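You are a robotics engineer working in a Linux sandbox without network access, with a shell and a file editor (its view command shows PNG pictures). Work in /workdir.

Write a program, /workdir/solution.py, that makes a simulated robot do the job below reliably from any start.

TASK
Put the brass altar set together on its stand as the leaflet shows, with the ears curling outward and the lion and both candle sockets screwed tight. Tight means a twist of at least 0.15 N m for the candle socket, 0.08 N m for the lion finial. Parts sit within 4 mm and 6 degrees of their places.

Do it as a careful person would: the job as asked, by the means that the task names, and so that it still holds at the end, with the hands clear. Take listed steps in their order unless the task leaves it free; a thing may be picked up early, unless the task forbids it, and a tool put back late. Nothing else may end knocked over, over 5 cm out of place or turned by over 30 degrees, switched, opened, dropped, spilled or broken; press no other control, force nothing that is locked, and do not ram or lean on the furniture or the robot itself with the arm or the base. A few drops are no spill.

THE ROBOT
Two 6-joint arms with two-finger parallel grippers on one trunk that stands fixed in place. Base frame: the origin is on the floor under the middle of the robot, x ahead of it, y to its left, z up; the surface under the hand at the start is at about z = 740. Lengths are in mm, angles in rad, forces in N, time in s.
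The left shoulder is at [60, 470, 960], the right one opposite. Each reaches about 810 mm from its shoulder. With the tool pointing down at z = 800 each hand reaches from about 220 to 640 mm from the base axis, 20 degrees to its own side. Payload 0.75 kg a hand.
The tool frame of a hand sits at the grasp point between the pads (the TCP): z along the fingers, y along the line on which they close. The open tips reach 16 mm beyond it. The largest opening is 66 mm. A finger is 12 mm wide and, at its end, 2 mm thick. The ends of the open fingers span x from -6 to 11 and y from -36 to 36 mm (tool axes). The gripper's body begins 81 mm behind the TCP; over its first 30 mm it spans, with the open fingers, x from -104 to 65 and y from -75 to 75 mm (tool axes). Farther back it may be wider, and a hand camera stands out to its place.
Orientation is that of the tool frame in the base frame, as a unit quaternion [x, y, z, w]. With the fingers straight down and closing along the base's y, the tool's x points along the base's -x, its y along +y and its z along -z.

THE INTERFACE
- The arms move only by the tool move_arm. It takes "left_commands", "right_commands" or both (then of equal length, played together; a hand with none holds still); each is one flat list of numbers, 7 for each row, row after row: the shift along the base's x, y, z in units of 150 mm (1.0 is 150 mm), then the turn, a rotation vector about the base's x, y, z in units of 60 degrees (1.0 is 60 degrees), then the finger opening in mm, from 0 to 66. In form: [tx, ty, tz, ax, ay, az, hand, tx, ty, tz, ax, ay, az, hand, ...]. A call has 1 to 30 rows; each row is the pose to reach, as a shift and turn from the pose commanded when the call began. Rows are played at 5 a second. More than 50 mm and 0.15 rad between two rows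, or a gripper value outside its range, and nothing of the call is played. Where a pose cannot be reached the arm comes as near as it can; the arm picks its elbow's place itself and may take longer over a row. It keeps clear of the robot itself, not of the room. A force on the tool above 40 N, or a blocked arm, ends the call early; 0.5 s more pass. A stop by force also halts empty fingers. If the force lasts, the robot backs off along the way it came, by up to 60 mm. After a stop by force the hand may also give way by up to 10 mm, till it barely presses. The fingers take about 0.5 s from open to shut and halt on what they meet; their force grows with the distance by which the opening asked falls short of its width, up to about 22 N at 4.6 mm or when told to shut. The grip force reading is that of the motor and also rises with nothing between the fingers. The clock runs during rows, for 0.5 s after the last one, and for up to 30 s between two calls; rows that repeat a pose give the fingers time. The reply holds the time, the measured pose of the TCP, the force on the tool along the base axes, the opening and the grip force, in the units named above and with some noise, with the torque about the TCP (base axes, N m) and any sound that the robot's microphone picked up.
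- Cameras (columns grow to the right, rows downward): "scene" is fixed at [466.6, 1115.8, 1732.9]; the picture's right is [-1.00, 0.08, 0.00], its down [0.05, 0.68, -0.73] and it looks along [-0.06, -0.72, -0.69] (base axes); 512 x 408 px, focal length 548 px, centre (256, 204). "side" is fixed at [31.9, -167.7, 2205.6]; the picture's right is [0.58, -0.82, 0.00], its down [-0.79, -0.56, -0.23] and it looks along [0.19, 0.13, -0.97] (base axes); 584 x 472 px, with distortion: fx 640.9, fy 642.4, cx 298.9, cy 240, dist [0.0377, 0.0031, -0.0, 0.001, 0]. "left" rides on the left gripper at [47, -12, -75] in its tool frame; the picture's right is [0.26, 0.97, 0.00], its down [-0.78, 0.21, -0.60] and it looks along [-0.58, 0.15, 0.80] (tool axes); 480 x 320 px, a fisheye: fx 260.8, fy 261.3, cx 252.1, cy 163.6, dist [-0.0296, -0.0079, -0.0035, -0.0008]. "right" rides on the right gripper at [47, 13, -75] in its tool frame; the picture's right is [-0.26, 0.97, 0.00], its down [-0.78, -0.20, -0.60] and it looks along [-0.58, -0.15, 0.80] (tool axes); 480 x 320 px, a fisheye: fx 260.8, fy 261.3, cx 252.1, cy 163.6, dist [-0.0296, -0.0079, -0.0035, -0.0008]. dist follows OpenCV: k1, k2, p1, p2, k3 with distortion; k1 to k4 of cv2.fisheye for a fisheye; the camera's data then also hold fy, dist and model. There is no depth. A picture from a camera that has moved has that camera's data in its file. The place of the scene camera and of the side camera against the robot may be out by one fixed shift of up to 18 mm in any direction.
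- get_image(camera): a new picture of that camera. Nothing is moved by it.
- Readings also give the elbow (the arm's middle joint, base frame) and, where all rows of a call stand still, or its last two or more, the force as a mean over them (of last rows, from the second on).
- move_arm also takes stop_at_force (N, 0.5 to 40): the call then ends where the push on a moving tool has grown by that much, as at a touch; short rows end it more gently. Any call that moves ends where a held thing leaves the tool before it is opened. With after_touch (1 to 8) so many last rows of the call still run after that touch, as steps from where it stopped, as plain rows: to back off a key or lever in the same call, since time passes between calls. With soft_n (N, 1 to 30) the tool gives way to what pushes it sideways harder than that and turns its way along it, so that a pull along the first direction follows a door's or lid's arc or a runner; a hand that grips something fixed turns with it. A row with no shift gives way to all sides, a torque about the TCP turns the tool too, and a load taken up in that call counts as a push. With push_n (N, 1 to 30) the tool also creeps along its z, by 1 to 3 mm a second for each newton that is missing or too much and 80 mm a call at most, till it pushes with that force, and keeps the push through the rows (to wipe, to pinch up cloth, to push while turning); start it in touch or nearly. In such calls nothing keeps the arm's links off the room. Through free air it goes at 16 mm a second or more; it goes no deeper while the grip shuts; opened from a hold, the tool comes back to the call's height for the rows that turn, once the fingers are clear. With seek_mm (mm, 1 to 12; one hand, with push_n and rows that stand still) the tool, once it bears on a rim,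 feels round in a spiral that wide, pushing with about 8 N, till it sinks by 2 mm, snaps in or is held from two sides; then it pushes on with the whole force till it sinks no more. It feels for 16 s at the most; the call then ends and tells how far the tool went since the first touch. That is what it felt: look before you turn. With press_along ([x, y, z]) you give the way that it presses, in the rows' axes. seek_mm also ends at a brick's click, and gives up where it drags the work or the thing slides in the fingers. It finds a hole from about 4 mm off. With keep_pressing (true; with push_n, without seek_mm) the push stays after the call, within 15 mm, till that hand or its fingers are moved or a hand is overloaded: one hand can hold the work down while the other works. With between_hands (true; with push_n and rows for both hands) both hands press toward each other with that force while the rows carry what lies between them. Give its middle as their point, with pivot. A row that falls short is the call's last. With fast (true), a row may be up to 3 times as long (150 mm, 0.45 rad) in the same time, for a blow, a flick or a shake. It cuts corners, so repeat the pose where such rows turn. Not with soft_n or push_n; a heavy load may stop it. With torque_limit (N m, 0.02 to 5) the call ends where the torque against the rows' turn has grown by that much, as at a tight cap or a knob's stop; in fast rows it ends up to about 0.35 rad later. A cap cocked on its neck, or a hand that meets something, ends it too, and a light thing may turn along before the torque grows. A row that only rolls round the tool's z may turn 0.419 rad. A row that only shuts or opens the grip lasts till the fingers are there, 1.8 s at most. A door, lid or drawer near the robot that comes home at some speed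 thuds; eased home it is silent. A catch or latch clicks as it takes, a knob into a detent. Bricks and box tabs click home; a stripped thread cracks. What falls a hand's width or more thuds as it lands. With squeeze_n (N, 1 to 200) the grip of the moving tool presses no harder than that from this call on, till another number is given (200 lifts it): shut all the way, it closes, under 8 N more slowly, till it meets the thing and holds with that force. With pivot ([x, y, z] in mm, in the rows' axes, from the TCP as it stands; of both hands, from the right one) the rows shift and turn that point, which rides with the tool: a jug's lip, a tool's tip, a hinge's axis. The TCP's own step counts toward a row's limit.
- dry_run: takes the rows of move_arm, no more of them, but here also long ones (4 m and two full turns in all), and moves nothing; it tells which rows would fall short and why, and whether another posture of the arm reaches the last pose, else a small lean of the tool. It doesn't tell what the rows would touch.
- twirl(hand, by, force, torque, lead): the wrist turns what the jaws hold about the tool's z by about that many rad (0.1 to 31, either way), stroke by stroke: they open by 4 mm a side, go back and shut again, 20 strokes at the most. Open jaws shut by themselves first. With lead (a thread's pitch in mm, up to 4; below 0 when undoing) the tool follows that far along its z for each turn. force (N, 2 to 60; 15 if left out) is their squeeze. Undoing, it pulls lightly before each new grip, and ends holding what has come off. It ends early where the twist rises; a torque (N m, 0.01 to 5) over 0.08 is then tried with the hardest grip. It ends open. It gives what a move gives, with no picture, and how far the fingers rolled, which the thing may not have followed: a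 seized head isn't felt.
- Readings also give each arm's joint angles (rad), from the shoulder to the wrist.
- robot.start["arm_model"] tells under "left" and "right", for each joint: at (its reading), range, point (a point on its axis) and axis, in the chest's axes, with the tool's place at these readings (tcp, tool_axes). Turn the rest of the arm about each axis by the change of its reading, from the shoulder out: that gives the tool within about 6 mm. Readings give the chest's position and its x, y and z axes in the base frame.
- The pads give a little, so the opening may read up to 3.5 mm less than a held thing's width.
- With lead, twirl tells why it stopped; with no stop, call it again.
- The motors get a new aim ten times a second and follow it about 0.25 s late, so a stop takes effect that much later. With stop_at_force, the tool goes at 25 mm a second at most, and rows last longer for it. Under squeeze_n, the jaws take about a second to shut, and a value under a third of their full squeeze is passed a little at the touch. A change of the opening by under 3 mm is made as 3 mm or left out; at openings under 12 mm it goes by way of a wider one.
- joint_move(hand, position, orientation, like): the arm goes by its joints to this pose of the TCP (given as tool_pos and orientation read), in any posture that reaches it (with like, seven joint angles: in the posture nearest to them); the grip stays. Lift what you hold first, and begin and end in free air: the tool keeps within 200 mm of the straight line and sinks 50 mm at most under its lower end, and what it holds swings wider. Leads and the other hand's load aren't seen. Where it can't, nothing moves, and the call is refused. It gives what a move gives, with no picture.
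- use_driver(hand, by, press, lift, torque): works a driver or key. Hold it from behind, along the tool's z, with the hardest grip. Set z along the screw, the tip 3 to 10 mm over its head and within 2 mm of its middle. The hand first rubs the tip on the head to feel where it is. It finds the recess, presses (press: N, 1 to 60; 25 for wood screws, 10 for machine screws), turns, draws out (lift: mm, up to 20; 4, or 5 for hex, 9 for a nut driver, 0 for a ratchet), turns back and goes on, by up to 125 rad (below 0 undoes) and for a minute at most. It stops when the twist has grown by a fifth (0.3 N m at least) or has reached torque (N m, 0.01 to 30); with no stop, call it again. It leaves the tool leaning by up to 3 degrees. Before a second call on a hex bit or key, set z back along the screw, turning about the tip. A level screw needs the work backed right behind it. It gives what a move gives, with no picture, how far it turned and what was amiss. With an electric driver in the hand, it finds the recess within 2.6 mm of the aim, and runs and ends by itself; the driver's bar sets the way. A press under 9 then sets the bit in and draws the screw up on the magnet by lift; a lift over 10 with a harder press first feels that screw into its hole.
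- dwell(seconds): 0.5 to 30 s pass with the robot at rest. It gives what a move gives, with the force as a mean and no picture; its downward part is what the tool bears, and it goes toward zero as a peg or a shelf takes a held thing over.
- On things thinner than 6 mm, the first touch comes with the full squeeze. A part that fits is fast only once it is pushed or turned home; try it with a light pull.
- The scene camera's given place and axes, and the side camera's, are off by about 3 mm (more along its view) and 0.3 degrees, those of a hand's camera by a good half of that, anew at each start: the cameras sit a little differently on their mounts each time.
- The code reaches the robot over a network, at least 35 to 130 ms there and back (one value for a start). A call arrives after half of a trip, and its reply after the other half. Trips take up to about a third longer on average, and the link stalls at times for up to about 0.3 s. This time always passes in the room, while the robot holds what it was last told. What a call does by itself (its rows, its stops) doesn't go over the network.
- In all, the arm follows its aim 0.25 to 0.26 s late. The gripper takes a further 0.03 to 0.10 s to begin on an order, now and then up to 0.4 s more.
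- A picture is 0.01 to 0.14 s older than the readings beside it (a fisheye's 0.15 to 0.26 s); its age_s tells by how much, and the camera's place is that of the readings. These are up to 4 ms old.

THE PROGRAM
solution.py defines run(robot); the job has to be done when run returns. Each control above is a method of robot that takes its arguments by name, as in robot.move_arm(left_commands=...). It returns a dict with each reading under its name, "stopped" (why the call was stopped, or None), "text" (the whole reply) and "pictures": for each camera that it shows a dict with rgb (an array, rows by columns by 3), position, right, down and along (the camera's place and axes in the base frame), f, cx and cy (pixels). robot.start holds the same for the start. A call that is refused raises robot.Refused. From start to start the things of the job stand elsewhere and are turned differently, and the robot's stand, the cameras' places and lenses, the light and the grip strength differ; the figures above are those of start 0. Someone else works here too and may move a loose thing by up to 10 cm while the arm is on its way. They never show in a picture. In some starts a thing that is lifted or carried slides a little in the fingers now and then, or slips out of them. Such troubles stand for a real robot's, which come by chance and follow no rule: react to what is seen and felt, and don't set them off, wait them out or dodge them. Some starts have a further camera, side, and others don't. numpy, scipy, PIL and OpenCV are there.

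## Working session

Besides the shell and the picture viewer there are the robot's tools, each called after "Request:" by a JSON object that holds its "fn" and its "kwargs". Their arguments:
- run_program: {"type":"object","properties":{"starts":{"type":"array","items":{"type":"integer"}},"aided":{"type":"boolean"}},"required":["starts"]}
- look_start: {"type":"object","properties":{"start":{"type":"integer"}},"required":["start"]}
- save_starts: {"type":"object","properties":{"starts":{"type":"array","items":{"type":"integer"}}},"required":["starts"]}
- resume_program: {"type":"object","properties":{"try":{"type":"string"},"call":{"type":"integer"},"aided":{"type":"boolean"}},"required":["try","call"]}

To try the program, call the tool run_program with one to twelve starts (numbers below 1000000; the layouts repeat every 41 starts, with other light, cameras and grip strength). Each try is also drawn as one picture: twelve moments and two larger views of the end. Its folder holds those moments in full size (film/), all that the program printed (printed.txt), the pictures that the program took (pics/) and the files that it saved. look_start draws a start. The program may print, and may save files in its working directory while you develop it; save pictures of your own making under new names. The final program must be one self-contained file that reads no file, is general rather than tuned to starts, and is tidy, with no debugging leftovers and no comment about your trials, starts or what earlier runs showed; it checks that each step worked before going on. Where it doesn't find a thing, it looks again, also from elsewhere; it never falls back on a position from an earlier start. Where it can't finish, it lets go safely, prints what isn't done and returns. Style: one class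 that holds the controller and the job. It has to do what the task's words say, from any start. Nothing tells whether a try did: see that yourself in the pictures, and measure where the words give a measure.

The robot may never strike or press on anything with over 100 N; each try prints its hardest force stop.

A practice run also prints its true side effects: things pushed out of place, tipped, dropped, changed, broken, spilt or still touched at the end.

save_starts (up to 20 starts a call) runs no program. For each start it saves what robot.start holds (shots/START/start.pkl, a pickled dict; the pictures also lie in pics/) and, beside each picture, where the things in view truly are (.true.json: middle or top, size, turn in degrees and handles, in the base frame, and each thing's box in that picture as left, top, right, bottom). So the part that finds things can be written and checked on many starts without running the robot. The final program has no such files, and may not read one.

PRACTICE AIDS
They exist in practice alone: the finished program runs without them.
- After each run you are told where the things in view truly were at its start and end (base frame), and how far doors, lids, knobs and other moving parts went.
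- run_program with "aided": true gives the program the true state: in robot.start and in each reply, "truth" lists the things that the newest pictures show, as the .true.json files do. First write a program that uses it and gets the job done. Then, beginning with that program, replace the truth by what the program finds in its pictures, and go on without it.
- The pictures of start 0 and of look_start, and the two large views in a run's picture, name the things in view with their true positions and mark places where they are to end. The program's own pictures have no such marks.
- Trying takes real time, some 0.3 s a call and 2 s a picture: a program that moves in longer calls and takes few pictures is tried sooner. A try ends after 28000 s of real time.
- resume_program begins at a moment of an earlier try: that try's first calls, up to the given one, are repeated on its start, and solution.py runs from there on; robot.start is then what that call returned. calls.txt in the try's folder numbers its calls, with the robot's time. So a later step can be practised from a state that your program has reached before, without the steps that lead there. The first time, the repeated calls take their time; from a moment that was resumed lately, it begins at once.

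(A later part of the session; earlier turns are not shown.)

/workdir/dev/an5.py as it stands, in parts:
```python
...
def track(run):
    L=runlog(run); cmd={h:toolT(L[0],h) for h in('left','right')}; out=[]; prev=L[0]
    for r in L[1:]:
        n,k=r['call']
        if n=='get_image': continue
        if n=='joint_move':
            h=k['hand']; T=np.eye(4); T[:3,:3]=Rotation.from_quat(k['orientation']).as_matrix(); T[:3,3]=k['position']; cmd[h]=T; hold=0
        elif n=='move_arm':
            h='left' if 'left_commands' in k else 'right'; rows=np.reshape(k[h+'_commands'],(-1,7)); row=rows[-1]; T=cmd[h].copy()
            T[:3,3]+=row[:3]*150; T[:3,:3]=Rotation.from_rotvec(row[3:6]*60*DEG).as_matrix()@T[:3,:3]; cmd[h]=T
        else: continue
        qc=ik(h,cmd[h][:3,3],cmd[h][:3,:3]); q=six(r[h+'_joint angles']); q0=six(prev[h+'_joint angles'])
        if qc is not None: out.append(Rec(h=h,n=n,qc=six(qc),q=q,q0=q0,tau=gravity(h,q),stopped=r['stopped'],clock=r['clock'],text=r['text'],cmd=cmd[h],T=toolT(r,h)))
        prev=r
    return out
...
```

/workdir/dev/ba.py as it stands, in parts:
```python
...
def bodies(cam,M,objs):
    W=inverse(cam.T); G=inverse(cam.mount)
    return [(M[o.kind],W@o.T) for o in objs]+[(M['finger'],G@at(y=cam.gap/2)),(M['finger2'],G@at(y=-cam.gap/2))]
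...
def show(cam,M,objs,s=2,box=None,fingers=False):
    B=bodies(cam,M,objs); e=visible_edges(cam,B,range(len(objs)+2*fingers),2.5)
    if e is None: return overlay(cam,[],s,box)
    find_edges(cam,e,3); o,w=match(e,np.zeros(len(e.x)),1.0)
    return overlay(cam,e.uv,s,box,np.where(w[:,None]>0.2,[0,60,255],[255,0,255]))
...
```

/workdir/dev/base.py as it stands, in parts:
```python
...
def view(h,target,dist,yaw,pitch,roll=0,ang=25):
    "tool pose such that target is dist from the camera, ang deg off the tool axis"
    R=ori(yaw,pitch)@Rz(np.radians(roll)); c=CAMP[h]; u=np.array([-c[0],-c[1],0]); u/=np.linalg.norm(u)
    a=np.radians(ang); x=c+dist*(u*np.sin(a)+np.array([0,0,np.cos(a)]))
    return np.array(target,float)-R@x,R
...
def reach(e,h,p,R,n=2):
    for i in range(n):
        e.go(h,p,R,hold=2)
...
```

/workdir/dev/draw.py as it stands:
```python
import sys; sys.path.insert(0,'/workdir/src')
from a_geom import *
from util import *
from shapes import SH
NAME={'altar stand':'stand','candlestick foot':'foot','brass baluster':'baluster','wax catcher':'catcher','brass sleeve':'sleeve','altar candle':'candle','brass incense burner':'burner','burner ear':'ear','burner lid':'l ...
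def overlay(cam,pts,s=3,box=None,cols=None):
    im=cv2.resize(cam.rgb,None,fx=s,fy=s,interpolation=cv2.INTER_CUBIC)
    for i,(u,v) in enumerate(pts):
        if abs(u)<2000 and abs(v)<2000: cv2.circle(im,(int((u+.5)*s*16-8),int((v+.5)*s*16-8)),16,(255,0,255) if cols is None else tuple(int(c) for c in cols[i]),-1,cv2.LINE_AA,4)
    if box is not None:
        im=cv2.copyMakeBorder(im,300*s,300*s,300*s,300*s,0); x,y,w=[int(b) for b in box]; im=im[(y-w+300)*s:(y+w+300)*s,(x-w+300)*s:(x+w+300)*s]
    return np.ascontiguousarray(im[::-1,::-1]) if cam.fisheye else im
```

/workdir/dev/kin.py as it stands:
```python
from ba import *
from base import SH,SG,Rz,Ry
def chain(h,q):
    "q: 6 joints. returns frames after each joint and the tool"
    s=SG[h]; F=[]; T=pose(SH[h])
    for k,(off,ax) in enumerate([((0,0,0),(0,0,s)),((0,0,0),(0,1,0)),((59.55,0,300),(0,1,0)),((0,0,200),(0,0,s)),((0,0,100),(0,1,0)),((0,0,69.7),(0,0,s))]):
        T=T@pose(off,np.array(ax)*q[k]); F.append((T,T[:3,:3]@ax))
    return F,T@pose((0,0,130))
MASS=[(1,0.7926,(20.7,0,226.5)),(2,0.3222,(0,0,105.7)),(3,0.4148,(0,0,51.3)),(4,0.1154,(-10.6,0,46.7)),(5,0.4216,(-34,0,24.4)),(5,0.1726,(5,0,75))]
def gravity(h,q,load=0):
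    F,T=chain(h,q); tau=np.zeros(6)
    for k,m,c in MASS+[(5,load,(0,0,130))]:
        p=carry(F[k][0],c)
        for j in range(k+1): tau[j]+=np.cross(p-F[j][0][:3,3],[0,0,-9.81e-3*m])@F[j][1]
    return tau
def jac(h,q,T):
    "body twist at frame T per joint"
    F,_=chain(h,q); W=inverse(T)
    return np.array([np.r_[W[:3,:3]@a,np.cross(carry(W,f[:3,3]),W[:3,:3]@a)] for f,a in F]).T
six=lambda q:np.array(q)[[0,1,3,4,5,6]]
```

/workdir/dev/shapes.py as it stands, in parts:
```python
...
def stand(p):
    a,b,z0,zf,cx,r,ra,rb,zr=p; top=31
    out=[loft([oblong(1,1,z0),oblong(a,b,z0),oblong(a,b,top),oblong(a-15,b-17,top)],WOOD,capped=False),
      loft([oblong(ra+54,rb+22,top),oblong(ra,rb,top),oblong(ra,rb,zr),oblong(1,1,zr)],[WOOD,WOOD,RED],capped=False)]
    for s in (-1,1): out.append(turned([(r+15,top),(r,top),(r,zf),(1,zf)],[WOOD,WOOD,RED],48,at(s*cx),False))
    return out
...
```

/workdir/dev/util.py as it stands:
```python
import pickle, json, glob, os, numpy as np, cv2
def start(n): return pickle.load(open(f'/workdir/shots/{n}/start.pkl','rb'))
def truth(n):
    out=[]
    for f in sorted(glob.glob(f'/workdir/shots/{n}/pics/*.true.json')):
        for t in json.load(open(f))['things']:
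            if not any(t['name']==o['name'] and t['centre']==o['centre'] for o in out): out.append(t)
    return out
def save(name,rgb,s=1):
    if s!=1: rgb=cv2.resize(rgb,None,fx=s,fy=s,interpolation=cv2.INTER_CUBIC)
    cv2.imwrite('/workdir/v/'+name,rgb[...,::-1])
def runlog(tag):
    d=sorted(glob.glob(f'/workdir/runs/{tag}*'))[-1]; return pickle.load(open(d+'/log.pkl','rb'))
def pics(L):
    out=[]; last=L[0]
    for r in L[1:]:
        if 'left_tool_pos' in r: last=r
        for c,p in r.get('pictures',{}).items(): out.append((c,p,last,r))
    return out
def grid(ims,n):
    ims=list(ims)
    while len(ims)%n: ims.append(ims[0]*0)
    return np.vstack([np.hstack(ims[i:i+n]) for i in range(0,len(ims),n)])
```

View /workdir/v/a.png

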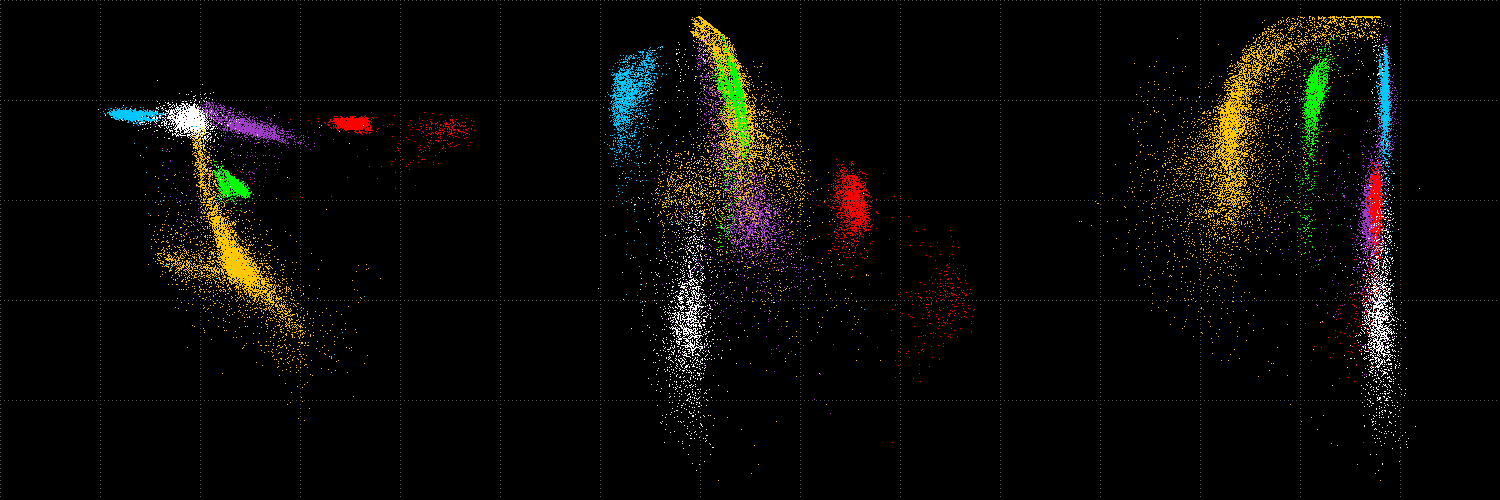

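```bash
mkdir -p /workdir/old && cd /workdir && cp -r src old/src1 && sed -i "s#/workdir/src#/workdir/old/src1#" dev/draw.py && rm src/* -r && cat > src/a_geom.py <<'EOF'
"""Puts the brass altar set together on its stand.

The hand cameras find the parts by their outlines. Every picture also goes into one Kalman filter that holds the
parts' poses and the errors of both arms, so that a held part can be brought to its seat within a millimetre.
Lengths are in mm and angles in rad. A twist is three turns followed by three shifts.
"""
import itertools
from types import SimpleNamespace as Rec

import cv2
import numpy as np
from scipy import ndimage
from scipy.linalg import block_diag
from scipy.spatial.transform import Rotation

DEG = np.pi / 180
UP = np.array([0.0, 0.0, 1.0])
TABLE_Z = 740.0
HANDS = ("left", "right")


# ---------------------------------------------------------------- poses and cameras

def length(v):
    return np.linalg.norm(v, axis=-1)


def unit(v):
    return v / (length(v)[..., None] + 1e-12)


def cross(a, b):
    return np.stack([a[..., 1] * b[..., 2] - a[..., 2] * b[..., 1], a[..., 2] * b[..., 0] - a[..., 0] * b[..., 2],
                     a[..., 0] * b[..., 1] - a[..., 1] * b[..., 0]], -1)


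def pose(shift=(0, 0, 0), turn=(0, 0, 0)):
    """4 x 4 poses from shifts and rotation vectors."""
    shift, turn = np.broadcast_arrays(np.asarray(shift, float), np.asarray(turn, float))
    T = np.zeros(shift.shape[:-1] + (4, 4))
    T[..., :3, :3] = Rotation.from_rotvec(np.array(turn).reshape(-1, 3)).as_matrix().reshape(shift.shape + (3,))
    T[..., :3, 3], T[..., 3, 3] = shift, 1
    return T


def at(x=0.0, y=0.0, z=0.0, yaw=0.0):
    x, y, z, yaw = np.broadcast_arrays(x, y, z, yaw)
    return pose(np.stack([x, y, z], -1), yaw[..., None] * UP)


def nudge(twist):
    return pose(twist[..., 3:], twist[..., :3])


def twist_of(T):
    turn = Rotation.from_matrix(T[..., :3, :3].reshape(-1, 3, 3)).as_rotvec()
    return np.concatenate([turn.reshape(T.shape[:-2] + (3,)), T[..., :3, 3]], -1)


def inverse(T):
    out = np.zeros(T.shape)
    out[..., :3, :3] = np.swapaxes(T[..., :3, :3], -1, -2)
    out[..., :3, 3] = -(out[..., :3, :3] @ T[..., :3, 3:])[..., 0]
    out[..., 3, 3] = 1
    return out


def carry(T, points):
    """Points moved by a pose, or the same points moved by each of many poses."""
    shift = T[:3, 3] if T.ndim == 2 else T[..., None, :3, 3]
    return np.asarray(points, float) @ np.swapaxes(T[..., :3, :3], -1, -2) + shift


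def about(frame, move):
    """A move that is given in a frame, as a move in the frame's parent."""
    return frame @ move @ inverse(frame)


def between(A, B, share):
    """Poses on the straight way from A to B."""
    turn = twist_of(B @ inverse(A))[:3]
    share = np.asarray(share, float)[..., None]
    return pose(A[:3, 3] + share * (B[:3, 3] - A[:3, 3]), share * turn) @ pose(-A[:3, 3]) @ A


def adjoint(T):
    """Takes a twist from the frame T to its parent frame."""
    A = np.zeros((6, 6))
    A[:3, :3] = A[3:, 3:] = T[:3, :3]
    A[3:, :3] = cross(T[:3, 3], T[:3, :3].T).T
    return A


def righted(T):
    """The pose after the smallest turn that sets its z upright."""
    axis = cross(T[:3, 2], UP)
    return about(pose(T[:3, 3]), pose(turn=unit(axis) * lean_of(T))) @ T


def lean_of(T):
    return np.arccos(np.clip(T[..., 2, 2], -1, 1))


def yaw_of(T):
    return np.arctan2(T[..., 1, 0], T[..., 0, 0])


def wrap(angle, period=2 * np.pi):
    return (angle + period / 2) % period - period / 2


def spread(turn, shift):
    """The sizes of a twist's six parts, from one or three turns in degrees and one or three shifts."""
    return np.r_[np.broadcast_to(turn, 3) * DEG, np.broadcast_to(shift, 3)]


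def project(cam, X):
    """Fisheye pixels of points in the camera's frame."""
    r = np.hypot(X[..., 0], X[..., 1]) + 1e-9
    t = np.minimum(np.arctan2(r, X[..., 2]), 1.45)
    s, k = t * t, cam.dist
    gain = t * (1 + s * (k[0] + s * (k[1] + s * (k[2] + s * k[3])))) / r
    return X[..., :2] * gain[..., None] * cam.f + cam.c


# ---------------------------------------------------------------- meshes

OTHER, BRASS, WOOD, RED, PINE, DARK, TEAL, STEEL = range(8)


def loft(rings, stuff, place=np.eye(4), capped=True):
    """A surface through rings of points that run anticlockwise about the way from the first to the last."""
    rings = np.array(rings, float)
    if capped:
        rings = np.concatenate([0 * rings[:1] + rings[0].mean(0), rings, 0 * rings[:1] + rings[-1].mean(0)])
    return carry(place, rings), np.broadcast_to(stuff, len(rings) - 1)


def circle(r, z, n=36):
    a = np.arange(n) * 2 * np.pi / n
    return np.c_[r * np.cos(a), r * np.sin(a), np.full(n, z)]


def oblong(a, b, z, corner=None):
    signs = [(1, 1), (-1, 1), (-1, -1), (1, -1)]
    if corner is None:
        return [(sx * a, sy * b, z) for sx, sy in signs]
    return [(sx * (a - corner) + corner * np.cos(t), sy * (b - corner) + corner * np.sin(t), z)
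            for i, (sx, sy) in enumerate(signs) for t in (i + np.linspace(0, 1, 6)) * np.pi / 2]


def turned(profile, stuff=BRASS, n=36, place=np.eye(4), capped=True):
    return loft([circle(r, z, n) for r, z in profile], stuff, place, capped)


def boxy(rings, stuff=BRASS, place=np.eye(4), capped=True):
    return loft([oblong(*ring) for ring in rings], stuff, place, capped)


def blob(centre, radii, lean=0.0):
    place = pose(centre, (0, lean * DEG, 0)) @ np.diag([*radii, 1])
    return turned([(np.sin(t), -np.cos(t)) for t in np.linspace(0, np.pi, 11)], n=16, place=place, capped=False)


def mesh(pieces):
    """Faces and edges of some lofts."""
    points, quads, edges, stuff = [], [], [], []
    for rings, bands in pieces:
        k, n = rings.shape[:2]
        v = sum(map(len, points)) + np.arange(k * n).reshape(k, n)
        f = sum(map(len, quads)) + np.arange((k - 1) * n).reshape(k - 1, n)
        w = np.roll(v, -1, 1)
        points.append(rings.reshape(-1, 3))
        quads.append(np.stack([v[:-1], w[:-1], w[1:], v[1:]], -1).reshape(-1, 4))
        edges.append(np.stack([v[1:-1], w[1:-1], f[:-1], f[1:]], -1).reshape(-1, 4))
        edges.append(np.stack([v[:-1], v[1:], np.roll(f, 1, 1), f], -1).reshape(-1, 4))
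        stuff.append(np.repeat(bands, n))
    V, Q, E = np.concatenate(points), np.concatenate(quads), np.concatenate(edges)
    N = unit(cross(V[Q[:, 2]] - V[Q[:, 0]], V[Q[:, 3]] - V[Q[:, 1]]))
    E = E[length(V[E[:, 0]] - V[E[:, 1]]) > 1e-6]
    middle = (V.min(0) + V.max(0)) / 2
    return Rec(V=V, Q=Q, E=E, N=N, offset=(N * V[Q].mean(1)).sum(1), stuff=np.concatenate(stuff),
               crease=(N[E[:, 2]] * N[E[:, 3]]).sum(1) < 0.6, middle=middle, radius=length(V - middle).max())


def first_hit(bodies, dirs):
    """Distance and stuff of what rays from the camera meet first. Bodies are (mesh, pose in the camera's frame)."""
    depth, stuff = np.full(len(dirs), np.inf), np.zeros(len(dirs), int)
    for m, T in bodies:
        middle = carry(T, m.middle)
        gap = middle @ middle - m.radius ** 2
        near = np.flatnonzero(dirs @ middle > np.sqrt(gap)) if gap > 0 else np.arange(len(dirs))
        if not len(near):
            continue
        eye = inverse(T)[:3, 3]
        height = m.offset - m.N @ eye
        front = np.flatnonzero(height < 0)
        corners = (m.V - eye)[m.Q[front]]
        walls = unit(cross(np.roll(corners, -1, 1), corners)).astype(np.float32)
        local = (dirs[near] @ T[:3, :3]).astype(np.float32)
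        inside = local @ walls[:, 0].T >= -1e-7
        inside &= local @ walls[:, 2].T >= -1e-7
        ray, face = np.nonzero(inside)
        keep = ((local[ray] * walls[face, 1]).sum(1) >= -1e-7) & ((local[ray] * walls[face, 3]).sum(1) >= -1e-7)
        ray, face = near[ray[keep]], front[face[keep]]
        t = height[face] / np.minimum((dirs[ray] @ T[:3, :3] * m.N[face]).sum(1), -1e-6)
        np.minimum.at(depth, ray, t)
        won = t <= depth[ray]
        stuff[ray[won]] = m.stuff[face[won]]
    return depth, stuff


def edge_points(m, T, step):
    """Points, about step radians apart, on the outline and creases of a mesh at the pose T in the camera's frame."""
    eye = inverse(T)[:3, 3]
    front = m.N @ eye > m.offset
    one, two = front[m.E[:, 2]], front[m.E[:, 3]]
    E = m.E[(one != two) | (m.crease & one)]
    a, along = m.V[E[:, 0]], m.V[E[:, 1]] - m.V[E[:, 0]]
    sight = a + along / 2 - eye
    span = length(cross(along, unit(sight))) / np.maximum(length(sight), 30) + 1e-9
    ends = np.cumsum(span)
    marks = np.arange(step / 2, span.sum(), step)
    i = np.minimum(np.searchsorted(ends, marks), len(ends) - 1)
    share = 1 - (ends[i] - marks) / span[i]
    E, x = E[i], a[i] + share[:, None] * along[i]
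    inner = np.where(front[E[:, 2]], E[:, 2], E[:, 3])
    outer = E[:, 2] + E[:, 3] - inner
    normal = unit(cross(along[i], x - eye))
    normal *= np.sign((normal * (x - m.V[m.Q[inner]].mean(1))).sum(1) + 1e-12)[:, None]
    return Rec(x=x, normal=normal, outline=~front[outer], inner=m.stuff[inner], outer=m.stuff[outer], edge=E[:, :2],
               share=share)
EOF
cat > src/c_arm.py <<'EOF'
from a_geom import *


# ---------------------------------------------------------------- the arms

SHOULDER = {"left": at(60, 470, 960), "right": at(60, -470, 960)}
SENSE = {"left": np.array([-1, 1, 1, -1, 1, -1]), "right": np.ones(6)}  # makes both arms' joints turn alike
JOINTS = [0, 1, 3, 4, 5, 6]  # the readings that belong to a joint
LINKS = np.array([(0, 0, 0), (0, 0, 0), (59.55, 0, 300), (0, 0, 200), (0, 0, 100), (0, 0, 199.7)])
AXES = [2, 1, 1, 2, 1, 2]
LOWER = np.array([-3.054, -1.815, 0.2, -3.054, -1.832, -3.054])
UPPER = np.array([3.054, 1.221, 3.106, 3.054, 2.199, 3.054])
MASSES = [(1, 0.79, (21, 0, 227)), (2, 0.32, (0, 0, 106)), (3, 0.41, (0, 0, 51)), (4, 0.12, (-11, 0, 47)),
          (5, 0.59, (-23, 0, -91))]  # link, kg, centre
SAG = np.array([0, 0.18, 0.15, 0.45, 0.47, 0.45]) * DEG  # how far a joint gives for each N m
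DOWN = pose(turn=(0, np.pi, 0))

# Balls (x, y, z, radius) round the gripper, a finger with its pad at y = 0, and the links.
GRIPPER_BALLS = np.array(
    [(x, y, -97, 21) for x in (-14, 10) for y in range(-56, 57, 28)]
    + [(x, y, z, 19) for x in (-88, -64, -42) for y in (-9, 9) for z in (-98, -120)]
    + [(x, y, -82, 17) for x in (36, 50) for y in (-14, 14)]
    + [(0, 0, z, 40) for z in (-135, -165, -200)], float)
FINGER_BALLS = np.array(
    [(x, 1.2, 14.5, 1.7) for x in (0, 4, 8)] + [(x, 3, 7, 3.2) for x in (-2, 8)] + [(x, 5, -2, 4.5) for x in (-4, 9)]
    + [(x, 8.5, -14, 6.5) for x in (-6, 9)] + [(x, 13, -30, 9) for x in (-9, 10)]
    + [(x, 16, -49, 12) for x in (-11, 4, 19)] + [(x, 18, -68, 12) for x in (-5, 7)], float)
LINK_BALLS = [(1, np.array([(0, 0, 150, 45), (0, 0, 220, 45), (20, 0, 290, 50)], float)),
              (2, np.array([(0, 0, z, 36) for z in range(0, 300, 40)], float))]

# The rows of a survey: joint angles in degrees, with the waist counted toward the other arm.
SURVEY = np.zeros((1, 6))
REST = np.array([-10, -48, 118, 0, 100, 0]) * DEG


def frames(base, q):
    """The six links' poses for joint angles (or rows of them); the last is the tool's."""
    out, T = [], base
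    for offset, axis, angle in zip(LINKS, AXES, np.moveaxis(np.asarray(q, float), -1, 0)):
        step = np.zeros(angle.shape + (4, 4))
        i, j = (axis + 1) % 3, (axis + 2) % 3
        step[..., i, i] = step[..., j, j] = np.cos(angle)
        step[..., j, i], step[..., i, j] = np.sin(angle), -np.sin(angle)
        step[..., axis, axis], step[..., :3, 3], step[..., 3, 3] = 1, offset, 1
        T = T @ step
        out.append(T)
    return out


def joints_for(T, flip):
    """Joint angles for tool poses in the shoulder's frame, with the wrist bent one way (1) or the other (-1)."""
    wrist = T[..., :3, 3] - LINKS[5, 2] * T[..., :3, 2]
    upper, fore, crook = length(LINKS[2]), LINKS[3, 2] + LINKS[4, 2], np.arctan2(LINKS[2, 0], LINKS[2, 2])
    cosine = (length(wrist) ** 2 - upper ** 2 - fore ** 2) / (2 * upper * fore)
    bend = np.arccos(np.clip(cosine, -1, 1))
    waist = np.arctan2(wrist[..., 1], wrist[..., 0])
    shoulder = (np.arctan2(length(wrist[..., :2]), wrist[..., 2]) - crook
                - np.arctan2(fore * np.sin(bend), upper + fore * np.cos(bend)))
    slope = shoulder + bend + crook
    x = np.stack([np.cos(waist) * np.cos(slope), np.sin(waist) * np.cos(slope), -np.sin(slope)], -1)
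    y = np.stack([-np.sin(waist), np.cos(waist), 0 * waist], -1)
    M = np.stack([x, y, cross(x, y)], -2) @ T[..., :3, :3]
    return np.stack([waist, shoulder, bend + crook, np.arctan2(flip * M[..., 1, 2], flip * M[..., 0, 2]),
                     flip * np.arccos(np.clip(M[..., 2, 2], -1, 1)),
                     np.arctan2(flip * M[..., 2, 1], -flip * M[..., 2, 0])], -1)


def leeway(q):
    """How far joint angles are from the nearest end of a range; a stretched elbow counts as one."""
    return np.minimum(q - LOWER, UPPER - q).min(-1)


def joint_twists(links):
    """The twist in the base frame that each joint gives, as columns."""
    axes = np.array([T[:3, axis] for T, axis in zip(links, AXES)])
    return np.c_[axes, cross(np.array([T[:3, 3] for T in links]), axes)].T


def weight_torques(q, load):
    """The torques (N m) of the arm's weight and of a load (kg) at the tool."""
    links = frames(np.eye(4), q)
    torques = np.zeros(np.shape(q))
    for link, kg, centre in MASSES + [(5, load, (0, 0, 0))]:
        spot = links[link][..., :3, :3] @ centre + links[link][..., :3, 3]
        for j in range(link + 1):
            moment = cross(spot - links[j][..., :3, 3], -9.81e-3 * kg * UP)
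            torques[..., j] += (moment * links[j][..., :3, AXES[j]]).sum(-1)
    return torques


def friction_band(torques):
    """How far each joint trails its aim when it slides."""
    return (np.array([0.25, 0.18, 0.28, 0.16, 0.14, 0.26]) + [0, 0.08, 0.06, 0, 0.05, 0] * abs(torques)) * DEG


def finger_balls(gap):
    one = FINGER_BALLS + [0, gap / 2, 0, 0]
    return np.r_[one, one * [1, -1, 1, 1]]


def solid(a, b, z0, z1, corner=0.0, x=0.0, y=0.0):
    """An upright box with rounded corners: its pose, half sizes and corner radius."""
    return at(x, y, (z0 + z1) / 2), np.array([a, b, (z1 - z0) / 2]), corner


def drum(r, z0, z1, x=0.0, y=0.0):
    return solid(r, r, z0, z1, r, x, y)


ROBOT_SOLIDS = [solid(200, 604, 798, 834, x=-16), drum(62, 834, 1010, 60, 470), drum(62, 834, 1010, 60, -470)]


def clearance(T, balls, solids, cap=40.0):
    """For each pose, the least distance (up to cap) between balls that ride on it and the solids."""
    shape, T = T.shape[:-2], T.reshape(-1, 4, 4)
    least = np.full(len(T), cap)
    middle = (balls[:, :3].min(0) + balls[:, :3].max(0)) / 2
    radius = (length(balls[:, :3] - middle) + balls[:, 3]).max()
    centres = T[:, :3, :3] @ middle + T[:, :3, 3]
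    for place, half, corner in solids:
        back = inverse(place)
        near = np.flatnonzero(length(np.maximum(abs(carry(back, centres)) - half, 0)) < radius + least)
        if len(near):
            x, y, z = np.moveaxis(abs((back @ T[near])[:, :3] @ np.c_[balls[:, :3], np.ones(len(balls))].T), 1, 0)
            x, y, z = x - (half[0] - corner), y - (half[1] - corner), z - half[2]
            flat = np.hypot(np.maximum(x, 0), np.maximum(y, 0)) + np.minimum(np.maximum(x, y), 0) - corner
            far = np.hypot(np.maximum(flat, 0), np.maximum(z, 0)) + np.minimum(np.maximum(flat, z), 0)
            least[near] = np.minimum(least[near], (far - balls[:, 3]).min(1))
    return least.reshape(shape)
EOF
cat > src/b_see.py <<'EOF'
from a_geom import *


# ---------------------------------------------------------------- outlines in pictures

def stuff_maps(colour):
    """How much each pixel looks like each stuff, judged by its hue and brightness."""
    def step(x):
        return 0.5 + 0.5 * np.tanh(x / 2)

    level = np.log(colour + 12)
    red, blue, green = level[..., 0] - level[..., 1], level[..., 2] - level[..., 1], colour[..., 1]
    yellow = step((-blue - 0.19) / 0.04)
    pine = yellow * step((blue + 0.46) / 0.03) * step((red - 0.07) / 0.025) * step((205 - green) / 8)
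    plain = 1 - yellow
    shine = plain * step((green - 238) / 5)
    teal = plain * step((-red - 0.17) / 0.04)
    crimson = plain * step((red - 0.56) / 0.05)
    dark = (plain - teal) * step((62 - colour.max(2)) / 5) * step((0.12 - red) / 0.03)
    wood = np.maximum(plain - crimson - dark, 0) * step((red - 0.02) / 0.04) * step((190 - green) / 20)
    maps = {BRASS: yellow - pine + 0.7 * shine, WOOD: wood, RED: crimson, PINE: pine, DARK: dark, TEAL: teal}
    return np.array([maps.get(stuff, 0 * red) * 255 for stuff in range(8)]).astype(np.uint8)


def read_camera(picture):
    """A hand camera's picture with its lens, its given pose, and what each pixel seems to show."""
    u, _, vt = np.linalg.svd(np.array([picture["right"], picture["down"], picture["along"]], float).T)
    given = pose(picture["position"])
    given[:3, :3] = u @ vt
    colour = cv2.GaussianBlur(np.asarray(picture["rgb"], np.float32), (0, 0), 0.6)
    black = cv2.morphologyEx((colour.max(2) < 5).astype(np.uint8), cv2.MORPH_OPEN, np.ones((5, 5)))
    return Rec(given=given, f=np.array([picture["f"], picture["fy"]], float), dist=picture["dist"], colour=colour,
               c=np.array([picture["cx"], picture["cy"]], float) - 0.5, stuff=stuff_maps(colour),
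               valid=255 * cv2.erode(1 - black, np.ones((7, 7)), borderValue=0))


def sample(image, uv):
    """Bilinear values of an image at an array of pixels."""
    flat = uv.reshape(-1, 2).astype(np.float32)
    count = len(flat)
    flat = np.resize(flat, (count // 1024 + 1, 1024, 2))
    out = cv2.remap(image, flat, None, cv2.INTER_LINEAR, borderMode=cv2.BORDER_REPLICATE)
    return out.reshape(-1, *image.shape[2:])[:count].reshape(uv.shape[:-1] + image.shape[2:])


def stuff_at(cam, stuff, uv):
    """How much the pixels look like the stuff that is named for each."""
    rows = cam.stuff.shape[1]
    spots = np.stack([uv[..., 0], np.clip(uv[..., 1], 0, rows - 1) + rows * np.asarray(stuff)], -1)
    return sample(cam.stuff.reshape(-1, cam.stuff.shape[2]), spots) / 255


def open_at(cam, uv):
    """Whether the pixels are in the picture and show something else than the dark robot."""
    return (sample(cam.valid, uv) == 255) & (stuff_at(cam, DARK, uv) < 0.5)


def some(rows, keep):
    return Rec(**{key: value[keep] for key, value in vars(rows).items()})


def visible_edges(cam, bodies, wanted, spacing=3.0):
    """The edge points of the wanted bodies that the camera should see, with the stuff on both of their sides."""
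    found = []
    for index in wanted:
        m, T = bodies[index]
        middle = carry(T, m.middle)
        far = length(middle)
        if far < m.radius or np.arccos(middle[2] / far) - np.arcsin(m.radius / far) < 1.05:
            e = edge_points(m, T, spacing / cam.f[0])
            e.body, e.X, e.M = np.full(len(e.x), index), carry(T, e.x), e.normal @ T[:3, :3].T
            found.append(vars(e))
    if not found:
        return None
    e = Rec(**{key: np.concatenate([f[key] for f in found]) for key in found[0]})
    e.uv = project(cam, e.X)
    e = some(e, (sample(cam.valid, e.uv) == 255) & (e.X[:, 2] > 5))
    e.size = length(e.X) / cam.f[0]
    depth, behind = first_hit(bodies, unit(e.X + e.M * (e.size * np.where(e.outline, 1.0, 0.2))[:, None]))
    e.outer = np.where(e.outline, behind, e.outer)
    e.step = project(cam, e.X + e.M * e.size[:, None]) - e.uv
    e.marked = (e.inner != e.outer) & (e.inner != STEEL)
    e = some(e, depth > length(e.X) - 1.0)
    return e if len(e.x) else None


def find_edges(cam, e, reach):
    """Looks across each edge point for the picture's edges: their offsets in pixels and how well they suit."""
    offsets = np.arange(-reach - 2.5, reach + 2.6, 0.5)
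    line = e.uv[:, None] + offsets[:, None] * e.step[:, None]
    along = unit(e.step)[:, None, ::-1] * [-1, 1]
    colour = sum(sample(cam.colour, line + k * along) for k in (-1.2, 0, 1.2)) / 3
    own = stuff_at(cam, e.inner[:, None], line)
    change = length(colour[:, 6:-4] - colour[:, 4:-6])
    strength = change / (12 + 0.12 * colour[:, 5:-5].mean(2))
    within, beyond = np.maximum(own[:, :-10], own[:, 2:-8]), np.minimum(own[:, 10:], own[:, 8:-2])
    suits = np.where(e.marked[:, None], np.clip(within - beyond, 0.03, 1), 0.4)
    dark = stuff_at(cam, DARK, line)
    suits = suits * np.where(((e.inner != DARK) & (e.outer != DARK))[:, None], 1 - 0.9 * dark[:, 10:], 1)
    score = suits * strength ** 2 / (strength ** 2 + 0.25) * (sample(cam.valid, line[:, 5:-5]) == 255)
    before, here, after = change[:, :-2], change[:, 1:-1], change[:, 2:]
    score = score[:, 1:-1] * ((here > before) & (here >= after))
    exact = offsets[6:-6] + 0.25 * (before - after) / np.minimum(before - 2 * here + after, -1e-3)
    best = np.argsort(-score, axis=1)[:, :4]
    e.scores = np.take_along_axis(score, best, 1)
    e.offsets = np.where(e.scores > 0, np.take_along_axis(exact, best, 1), 99.0)
    return e


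def match(e, moved, sigma):
    """For each edge point, moved by so many pixels, the offset to its edge in the picture and the trust in it."""
    odds = e.scores * np.exp(-0.5 * ((e.offsets - moved[:, None]) / sigma[:, None]) ** 2)
    total = odds.sum(1) + 1e-9
    return (odds * e.offsets).sum(1) / total, (odds * e.scores).sum(1) / (total + 0.12)


def contrast(cam, e, poses, gap):
    """For poses of a body in the camera's frame: the sum over its outline of its stuff inside less its stuff
    outside, and how many points of the outline are open to view."""
    inside, outside = (project(cam, carry(poses, e.x + e.normal * side[:, None]))
                       for side in (-np.minimum(gap, 3.0) / 2 - gap / 2 + 0 * e.size, gap + 0 * e.size))
    seen = open_at(cam, inside) & (sample(cam.valid, outside) == 255)
    return ((stuff_at(cam, e.inner, inside) - stuff_at(cam, e.inner, outside)) * seen).sum(-1), seen.sum(-1)


def best_pose(cams, shape, T, frame, reach, rng, rounds=4, tries=250):
    """The pose of a mesh, within a reach of twists in a frame, whose outline suits the pictures best; its score."""
    score = 0.0
    for k in range(rounds):
        twists = rng.uniform(-1, 1, (tries, 6)) * reach * 0.45 ** k
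        twists[0] = 0
        poses = about(frame, nudge(twists)) @ T
        lever = length(carry(T, shape.middle) - frame[:3, 3]) + shape.radius / 2
        coarse = (reach[:3].max() * lever + reach[3:].max()) * 0.45 ** k / 6
        total, seen, count = 0.0, 0.0, 0
        for cam in cams:
            back = inverse(cam.T)
            e = visible_edges(cam, [(shape, back @ T)] + cam.bodies, [0], 4.0)
            if e is not None and e.marked.sum() > 5:
                e = some(e, np.flatnonzero(e.marked)[::e.marked.sum() // 70 + 1])
                gain, points = contrast(cam, e, back @ poses, max(coarse, 1.5 * np.median(e.size)))
                total, seen, count = total + gain, seen + points, count + len(e.x)
        if not count:
            return T, 0.0
        scores = total / np.maximum(seen, 0.7 * np.max(seen) + 10)
        T, score = poses[scores.argmax()], scores.max()
        frame = about(frame, nudge(twists[scores.argmax()])) @ frame
    return T, score
EOF
cat > src/d_parts.py <<'EOF'
from c_arm import *


# ---------------------------------------------------------------- the parts

def bored(profile, bore=4.6, n=36):
    top = profile[-1][1]
    return turned([(bore, 0)] + profile + [(bore, top), (bore - 0.8, top - 1)], n=n)


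def grips(point, width, pitches, yaws=(0,), bite=6.0):
    """Tool poses in a part's frame that pinch it level at a point, which lies bite beyond the TCP."""
    return [Rec(T=at(*point, yaw * DEG) @ pose(turn=(0, -pitch * DEG, 0)) @ DOWN @ at(-2.5, 0, -bite),
                point=np.array(point, float), width=width, pitch=pitch * DEG)
            for pitch in pitches for yaw in yaws]


def lying(shape, dip=0.0, roll=0.0):
    """A part's pose on its side over the origin, with its top dipping so many degrees."""
    T = pose(turn=(0, (90 + dip) * DEG, 0)) @ at(yaw=roll * DEG)
    points = carry(T, shape.V)
    return pose(-np.r_[(points.min(0) + points.max(0))[:2] / 2, points[:, 2].min()]) @ T


def part(pieces, solids, kg=0.0, turns=24, holds=(), sides=(), stands=True):
    """A kind of part. It looks the same after each of so many turns; sides are its ways to lie (dip, roll)."""
    shape = mesh(pieces)
    balls = [shape.V[0]]
    while len(balls) < 24:
        balls.append(shape.V[length(shape.V[:, None] - np.array(balls)).min(1).argmax()])
    return Rec(mesh=shape, solids=solids, kg=kg, turns=turns, holds=list(holds), balls=np.c_[balls, np.zeros(24)],
               rests=[np.eye(4)] * stands + [lying(shape, *side) for side in sides])


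STAND_FLOOR, STAND_TOP, STICK_X = 24.5, 31.0, 138.2
EAR_BAND = [(-4.5, 0, 4.5, 0), (-4.5, 19.3, 4.5, 19.3), (-6.1, 19.9, 7, 19.4), (0, 38.5, 13.8, 35.6),
            (2.3, 45.7, 13.7, 45.7), (1.2, 57.2, 12.4, 56.9), (4.1, 69, 14.8, 65.8), (11.9, 82.4, 16.8, 70),
            (19.5, 84.7, 22.7, 67.7), (28.1, 82.2, 29.4, 72.9)]
FINGER_RINGS = [(-80.3, -14.1, 15.8, 7.9, 29), (-60.7, -16, 20.2, 6.4, 26.1), (-50.3, -23.8, 29.9, 6, 25.6),
                (-35.2, -19.1, 19.3, 4.9, 22.8), (-26.2, -16, 17.3, 4.1, 19.8), (16, -1.1, 8.8, 0, 1.5)]
FINGERS = [mesh([loft([[(x1, s * y1, z), (x0, s * y1, z), (x0, s * y0, z), (x1, s * y0, z)][::s]
                       for z, x0, x1, y0, y1 in FINGER_RINGS], DARK)]) for s in (1, -1)]
ANY_PITCH = (-90, -75, -60, -45, -30, -15, 0, 15, 30, 45, 60, 75, 90)

KINDS = {
    "stand": part(
        [boxy([(1, 1, 11), (190, 58, 11), (190, 58, STAND_TOP), (175, 41, STAND_TOP)], WOOD, capped=False),
         boxy([(97, 54, STAND_TOP), (43.2, 32.2, STAND_TOP), (43.2, 32.2, STAND_FLOOR), (1, 1, STAND_FLOOR)],
              [WOOD, WOOD, RED], capped=False)]
        + [turned([(52, STAND_TOP), (37.4, STAND_TOP), (37.4, STAND_FLOOR), (1, STAND_FLOOR)], [WOOD, WOOD, RED], 48,
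                  at(x), False) for x in (-STICK_X, STICK_X)],
        [solid(190, 58, 0, STAND_TOP)], turns=2),
    "rack": part([boxy([(100, 30, 0), (100, 30, 24)], PINE)], [solid(100, 30, 0, 24)], turns=2),
    "burner": part(
        [boxy([(41.1, 30.2, 0), (41.1, 30.2, 9)]),
         boxy([(29.9, 16.9, 34.8, 11.9), (42.2, 30.8, 36.6, 15.5), (50.6, 33.1, 53.4, 21), (52.8, 36.4, 62.8, 22.5),
               (49.6, 33.7, 73, 21.3), (38.5, 26.1, 87.7, 16.8), (38.6, 26.2, 97.3, 16.2), (40.2, 27.6, 100.9, 17.3),
               (40.6, 28, 102.6, 18.7), (35.9, 25, 102.7, 16.2), (34.8, 24.6, 86.4, 14.6)])]
        + [boxy([(9, 7.8, 54.3), (9, 7.8, 76.9), (5.5, 4.7, 76.9), (5.5, 4.7, 60)], place=at(x)) for x in (-59.2, 59.2)]
        + [turned([(5.2, 9), (5.2, 35)], n=12, place=at(x, y)) for x in (-30, 30) for y in (-20, 20)],
        [solid(41, 30, 0, 40), solid(53, 36.5, 36, 78, 21), solid(41, 28, 78, 103, 16), solid(68, 8, 54, 77)],
        0.5, 2, grips((0, 0, 95), 52, (-45, -30, -15, 0, 15, 30, 45, 55), bite=6)),
    "ear": part(
        [loft([[(x1, 3.8, z1), (x0, 3.8, z0), (x0, -3.8, z0), (x1, -3.8, z1)] for x0, z0, x1, z1 in EAR_BAND], BRASS)],
        [solid(10, 4, 0, 66, x=4), solid(13, 4, 66, 85, x=16)],
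        0.06, 1, grips((7.5, 0, 55), 8, ANY_PITCH, (0, 180), 8), [(0, 90), (0, -90)], stands=False),
    "lid": part(
        [boxy([(35, 23, 0, 14.8), (35, 23.5, 5.9, 13), (39.6, 27.2, 6, 17.3), (40.6, 28.1, 15.8, 18.6),
               (35.4, 23.9, 20.3, 14.4), (27.4, 19.2, 28.4, 12), (13.2, 11.9, 33.9, 6.7)]),
         turned([(2.1, 30), (2.1, 42.6)], STEEL, 12)],
        [solid(41, 28, 0, 19, 16), solid(29, 20, 19, 33, 12), drum(3, 33, 43)],
        0.12, 2, grips((0, 0, 13), 56, (-45, -30, -15, 0, 15, 30, 45), bite=11)),
    "lion": part(
        [turned([(3.5, 4), (3.8, 0), (13.8, 0), (13.8, 9.5)]), blob((-3.5, 0, 18.7), (12.1, 9, 7.8), 1.6),
         blob((3.4, 0, 25.5), (8.7, 8.6, 9.1)), blob((4.2, 0, 37.5), (9.5, 9.6, 11.5), -2.4),
         blob((12.5, 0, 36.9), (5.7, 5, 4.1)), blob((-12.5, 0, 28.6), (3.8, 3.7, 10.6))]
        + [blob((5.2, y, 48.1), (2.3, 2.3, 2.3)) for y in (-7.8, 7.8)]
        + [loft([circle(2.5, 9.5, 12) + (10.9, y, 0), circle(2.5, 27, 12) + (7.9, y, 0)], BRASS) for y in (-6.1, 6.1)],
        [drum(14, 0, 10), solid(17, 10, 10, 50, 9, x=1)],
        0.08, 1, grips((0, 0, 7), 27.6, (-90, -75, -60, -50, -40, 40, 50, 60, 75, 90), range(0, 360, 45), 11),
        [(7.5, 90), (7.5, -90)]),
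    "foot": part(
        [turned([(35, 0), (36, 8.5), (32, 8.7), (32.5, 12.1), (27.2, 15.4), (19, 21.6), (12.6, 29.4), (12.2, 35.7),
                 (13.2, 37.6), (14.3, 40)], n=48), turned([(2.8, 38), (2.8, 163.5)], STEEL, 16)],
        [drum(36, 0, 14), drum(22, 14, 24), drum(14.5, 24, 40), drum(3, 40, 164)],
        0.3, 24, grips((0, 0, 100), 6, ANY_PITCH, bite=8) + grips((0, 0, 37), 27, ANY_PITCH, bite=10), [(11.4, 0)]),
    "baluster": part(
        [bored([(13.4, 0), (14.7, 1.9), (17.5, 6.3), (19.8, 12.2), (20.5, 17.1), (19.2, 23.9), (16.8, 29.1),
                (12.6, 36.5), (11.9, 42.1), (12.5, 46)])],
        [drum(20.5, 0, 30), drum(14, 30, 46)],
        0.15, 24, grips((0, 0, 20), 41, ANY_PITCH, bite=8) + grips((0, 0, 41), 25, ANY_PITCH, bite=10), [(10, 0)]),
    "catcher": part(
        [bored([(11.9, 0), (19.6, 3), (31.1, 8.2), (42.4, 12.2), (42.7, 13.3), (30, 9.1), (18, 6), (10.2, 6.6),
                (10.4, 22.6), (12, 25.1), (12.6, 26)], n=48)],
        [drum(20, 0, 7), drum(43, 7, 13.5), drum(12.6, 13, 26)],
        0.12, 24, grips((0, 0, 20), 23, (-45, -30, -15, 0, 15, 30, 45, 55), bite=10)),
    "sleeve": part(
        [bored([(12.4, 0), (12.5, 3.6), (9.2, 7.8), (9.8, 16.5), (11.9, 19.7), (9.1, 25.1), (10.3, 32.6),
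                (11.8, 36.3), (12.5, 40)])],
        [drum(12.5, 0, 40)], 0.06, 24, grips((0, 0, 24), 23, ANY_PITCH, bite=8), [(0, 0)]),
    "socket": part(
        [turned([(12.4, 0), (13.4, 11.8), (12.3, 13.5), (13.1, 29.6), (15.2, 31.6), (15.6, 32), (10.3, 32),
                 (10.3, 11.8)])],
        [drum(13.5, 0, 29), drum(15.6, 29, 32)], 0.06, 24, grips((0, 0, 19), 26, ANY_PITCH, bite=9), [(-4, 0)]),
    "candle": part(
        [turned([(7.8, 0), (7.8, 65.6), (3.1, 71.9)], RED, 24)],
        [drum(8, 0, 76)], 0.015, 24, grips((0, 0, 48), 16, ANY_PITCH, bite=8), [(0, 0)]),
}
RACK_SLOTS = [("candle", -80), ("ear", -32.3), ("ear", 23.6), ("candle", 80)]
RACK_FLOOR = 5.0
EOF
cd src && python -c "
import time;t=time.time()
from d_parts import *
print(time.time()-t)
q=np.array([.3,.2,1.5,.4,-.8,1.]);T=frames(np.eye(4),q)[-1];print(joints_for(T,-1),weight_torques(q,0))
import sys;sys.path.insert(0,'../dev')
"; cd ../dev; python -c "
from kin import *
print(gravity('right',np.array([.3,.2,1.5,.4,-.8,1.])))"
```

```text
0.4687831401824951
[ 0.3  0.2  1.5  0.4 -0.8  1. ] [0.         6.05083003 3.87541843 0.31476596 0.45084275 0.10941323]
[0.   6.07 3.89 0.31 0.45 0.11]
```

```bash
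cd /workdir/dev && cat > /tmp/t.py <<'EOF'
import sys; sys.path[:0]=['/workdir/src','/workdir/dev']
from d_parts import *
from util import *
np.set_printoptions(precision=0,suppress=True,linewidth=200)
def need(T,kind,h,pmax,var=None):
    K=KINDS[kind]; S=at(yaw=np.arange(var or K.turns)*2*np.pi/(var or K.turns))
    G=np.array([g.T for g in grips(K.holds[0].point,1,np.arange(-pmax,pmax+1,5))])
    X=inverse(SHOULDER[h])@T@S[:,None]@G; d=length(X[...,:3,3]-199.7*X[...,:3,2]); return d.min()
print('n  stand | burner pick(0,30,55) | burner place L(0,30,55) R(30,55)| lid pick L,R(45) | lid place L,R (45) | earR by R(0,60) by L(60) | earL by R(60) by L(0,60)| ear pick by L(60)')
for n in range(41):
    t={}
    for x in truth(n): t.setdefault(x['name'],[]).append(at(*x['centre'][:2],x['foot_top_z'][0],x['yaw']*DEG))
    S=t['altar stand'][0]; S=S@at(yaw=np.pi) if S[1,0]<0 else S
    B=S@at(z=24.5); b=t['brass incense burner'][0]; l=t['burner lid'][0]; L=B@at(z=97); eL=B@at(59,0,60); eR=B@at(-59,0,60,np.pi)
    F=lambda *v:' '.join(f'{x:3.0f}'+('*' if x>598 else ' ') for x in v)
    print(f'{n:2d}',F(S[0,3]),f'{S[1,3]:4.0f}','|',F(*[need(b,'burner','left',p) for p in(0,30,55)]),'|',F(*[need(B,'burner','left',p) for p in(0,30,55)],*[need(B,'burner','right',p) for p in(55,)]),'|',F(*[need(l,'lid',h,45) for h in HANDS]),'|',F(*[need(L,'lid',h,45) for h in HANDS]),'|',F(need(eR,'ear','right',0),need(eR,'ear','right',60),need(eR,'ear','left',60)),'|',F(need(eL,'ear','right',60),need(eL,'ear','left',0),need(eL,'ear','left',60)),'|',F(min(need(e,'ear','left',60) for e in t['burner ear'])))
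EOF
python /tmp/t.py
```

```text
n  stand | burner pick(0,30,55) | burner place L(0,30,55) R(30,55)| lid pick L,R(45) | lid place L,R (45) | earR by R(0,60) by L(60) | earL by R(60) by L(0,60)| ear pick by L(60)
 0 383   108 | 365  261  193  | 495  424  384  515  | 720* 346  | 399  537  | 614* 455  415  | 566  456  356  | 549 
 1 558    25 | 741* 672* 633* | 674* 608* 569  595  | 912* 587  | 583  610* | 667* 557  600* | 630* 636* 537  | 712*
 2 406    88 | 451  365  316  | 524  448  404  522  | 621* 322  | 420  542  | 613* 470  439  | 567  482  368  | 478 
 3 391   124 | 522  488  477  | 488  416  375  538  | 792* 480  | 390  559  | 633* 481  407  | 587  449  346  | 532 
 4 399    15 | 435  427  427  | 575  500  455  453  | 709* 302  | 471  474  | 548  399  491  | 500  533  418  | 560 
 5 481    34 | 672* 630* 611* | 613* 544  503  533  | 675* 642* | 518  551  | 617* 487  536  | 574  574  470  | 557 
 6 438   141 | 471  419  396  | 511  452  421  574  | 733* 207  | 433  595  | 670* 514  444  | 623* 479  404  | 468 
 7 408    43 | 666* 591  547  | 559  480  433  489  | 531  367  | 450  508  | 578  439  471  | 533  515  393  | 653*
 8 500    22 | 610* 580  570  | 635* 563  521  545  | 742* 379  | 536  562  | 623* 505  555  | 583  594  485  | 608*
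 9 564   140 | 309  304  304  | 610* 546  510  686* | 575  382  | 523  701* | 756* 648* 538  | 720* 574  482  | 497 
10 426   115 | 515  415  351  | 519  453  416  550  | 673* 330  | 429  570  | 644* 493  444  | 598  483  391  | 491 
11 569   294 | 475  451  447  | 548  514  500  788* | 339  616* | 505  807* | 873* 736* 508  | 832* 532  501  | 414 
12 417    99 | 549  460  406  | 524  452  410  536  | 569  381  | 425  556  | 627* 482  443  | 582  484  379  | 520 
13 417    34 | 671* 632* 615* | 571  494  448  487  | 873* 370  | 465  506  | 576  438  485  | 531  528  409  | 596 
14 415     0 | 416  386  379  | 596  515  465  465  | 605* 312  | 483  483  | 550  420  506  | 506  550  420  | 623*
15 565   100 | 617* 617* 617* | 633* 575  543  644* | 685* 584  | 555  661* | 722* 600* 568  | 683* 601* 520  | 588 
16 425    22 | 586  499  447  | 585  507  459  487  | 750* 274  | 477  505  | 573  441  498  | 529  541  418  | 593 
17 505    54 | 504  456  436  | 616* 541  496  581  | 674* 425  | 513  596  | 653* 544  533  | 615* 574  457  | 621*
18 508    12 | 748* 694* 666* | 648* 578  538  541  | 1069* 430  | 553  558  | 620* 499  571  | 580  608* 504  | 663*
19 415    50 | 542  478  445  | 558  481  435  499  | 847* 408  | 451  518  | 587  449  472  | 543  515  396  | 486 
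20 515    50 | 626* 582  562  | 626* 559  519  574  | 539  488  | 534  591  | 653* 532  551  | 613* 588  488  | 797*
21 396    -9 | 550  491  461  | 592  510  459  443  | 607* 293  | 478  462  | 531  396  501  | 485  545  413  | 624*
22 464    67 | 387  284  219  | 579  509  469  544  | 824* 393  | 484  563  | 630* 495  501  | 587  540  438  | 705*
23 451    10 | 686* 630* 601* | 611* 534  487  499  | 576  289  | 504  517  | 581  456  525  | 539  567  446  | 688*
24 414    99 | 580  560  557  | 522  449  407  534  | 784* 256  | 423  554  | 625* 480  440  | 580  482  376  | 488 
25 366   151 | 632* 541  485  | 453  383  343  544  | 526  382  | 358  566  | 643* 482  373  | 595  415  319  | 425 
26 409   154 | 212  188  187  | 481  410  371  579  | 628* 396  | 385  598* | 669* 524  401  | 625* 443  344  | 593 
27 465    50 | 625* 569  541  | 591  519  476  536  | 858* 392  | 492  554  | 619* 489  510  | 577  550  441  | 624*
28 512   188 | 597  524  482  | 542  493  469  663* | 650* 517  | 478  683* | 752* 609* 486  | 709* 516  458  | 577 
29 418   141 | 352  351  351  | 496  428  389  570  | 366  433  | 403  590  | 662* 515  419  | 617* 459  364  | 523 
30 515   100 | 598* 598* 598* | 594  532  497  606* | 674* 464  | 510  624* | 688* 559  524  | 647* 560  472  | 603*
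31 488    31 | 555  517  502  | 620* 550  508  539  | 669* 459  | 523  556  | 620* 495  542  | 579  580  474  | 685*
32 398   116 | 564  459  392  | 499  433  396  529  | 470  693* | 409  551  | 628* 468  424  | 580  463  372  | 561 
33 461    44 | 600* 500  438  | 593  524  484  522  | 743* 410  | 498  541  | 610* 472  516  | 566  554  452  | 658*
34 515     0 | 528  471  443  | 661* 588  545  545  | 802* 332  | 561  561  | 619* 508  580  | 580  619* 508  | 644*
35 461   227 | 595  537  508  | 479  440  423  654* | 659* 562  | 429  676* | 753* 591  432  | 706* 460  423  | 548 
36 407   110 | 415  332  285  | 509  436  393  539  | 677* 546  | 409  559  | 631* 485  427  | 586  469  362  | 557 
37 475    74 | 535  508  502  | 581  510  468  563  | 401  461  | 483  581  | 645* 518  501  | 603* 541  434  | 681*
38 448   116 | 612* 611* 611* | 534  477  446  558  | 644* 538  | 457  579  | 654* 498  469  | 608* 503  428  | 512 
39 470    57 | 525  442  394  | 589  506  455  566  | 675* 305  | 474  580  | 635* 531  497  | 598* 542  409  | 561 
40 508   174 | 613* 613* 613* | 546  488  457  659* | 605* 480  | 468  677* | 742* 610* 480  | 701* 515  439  | 588 
```

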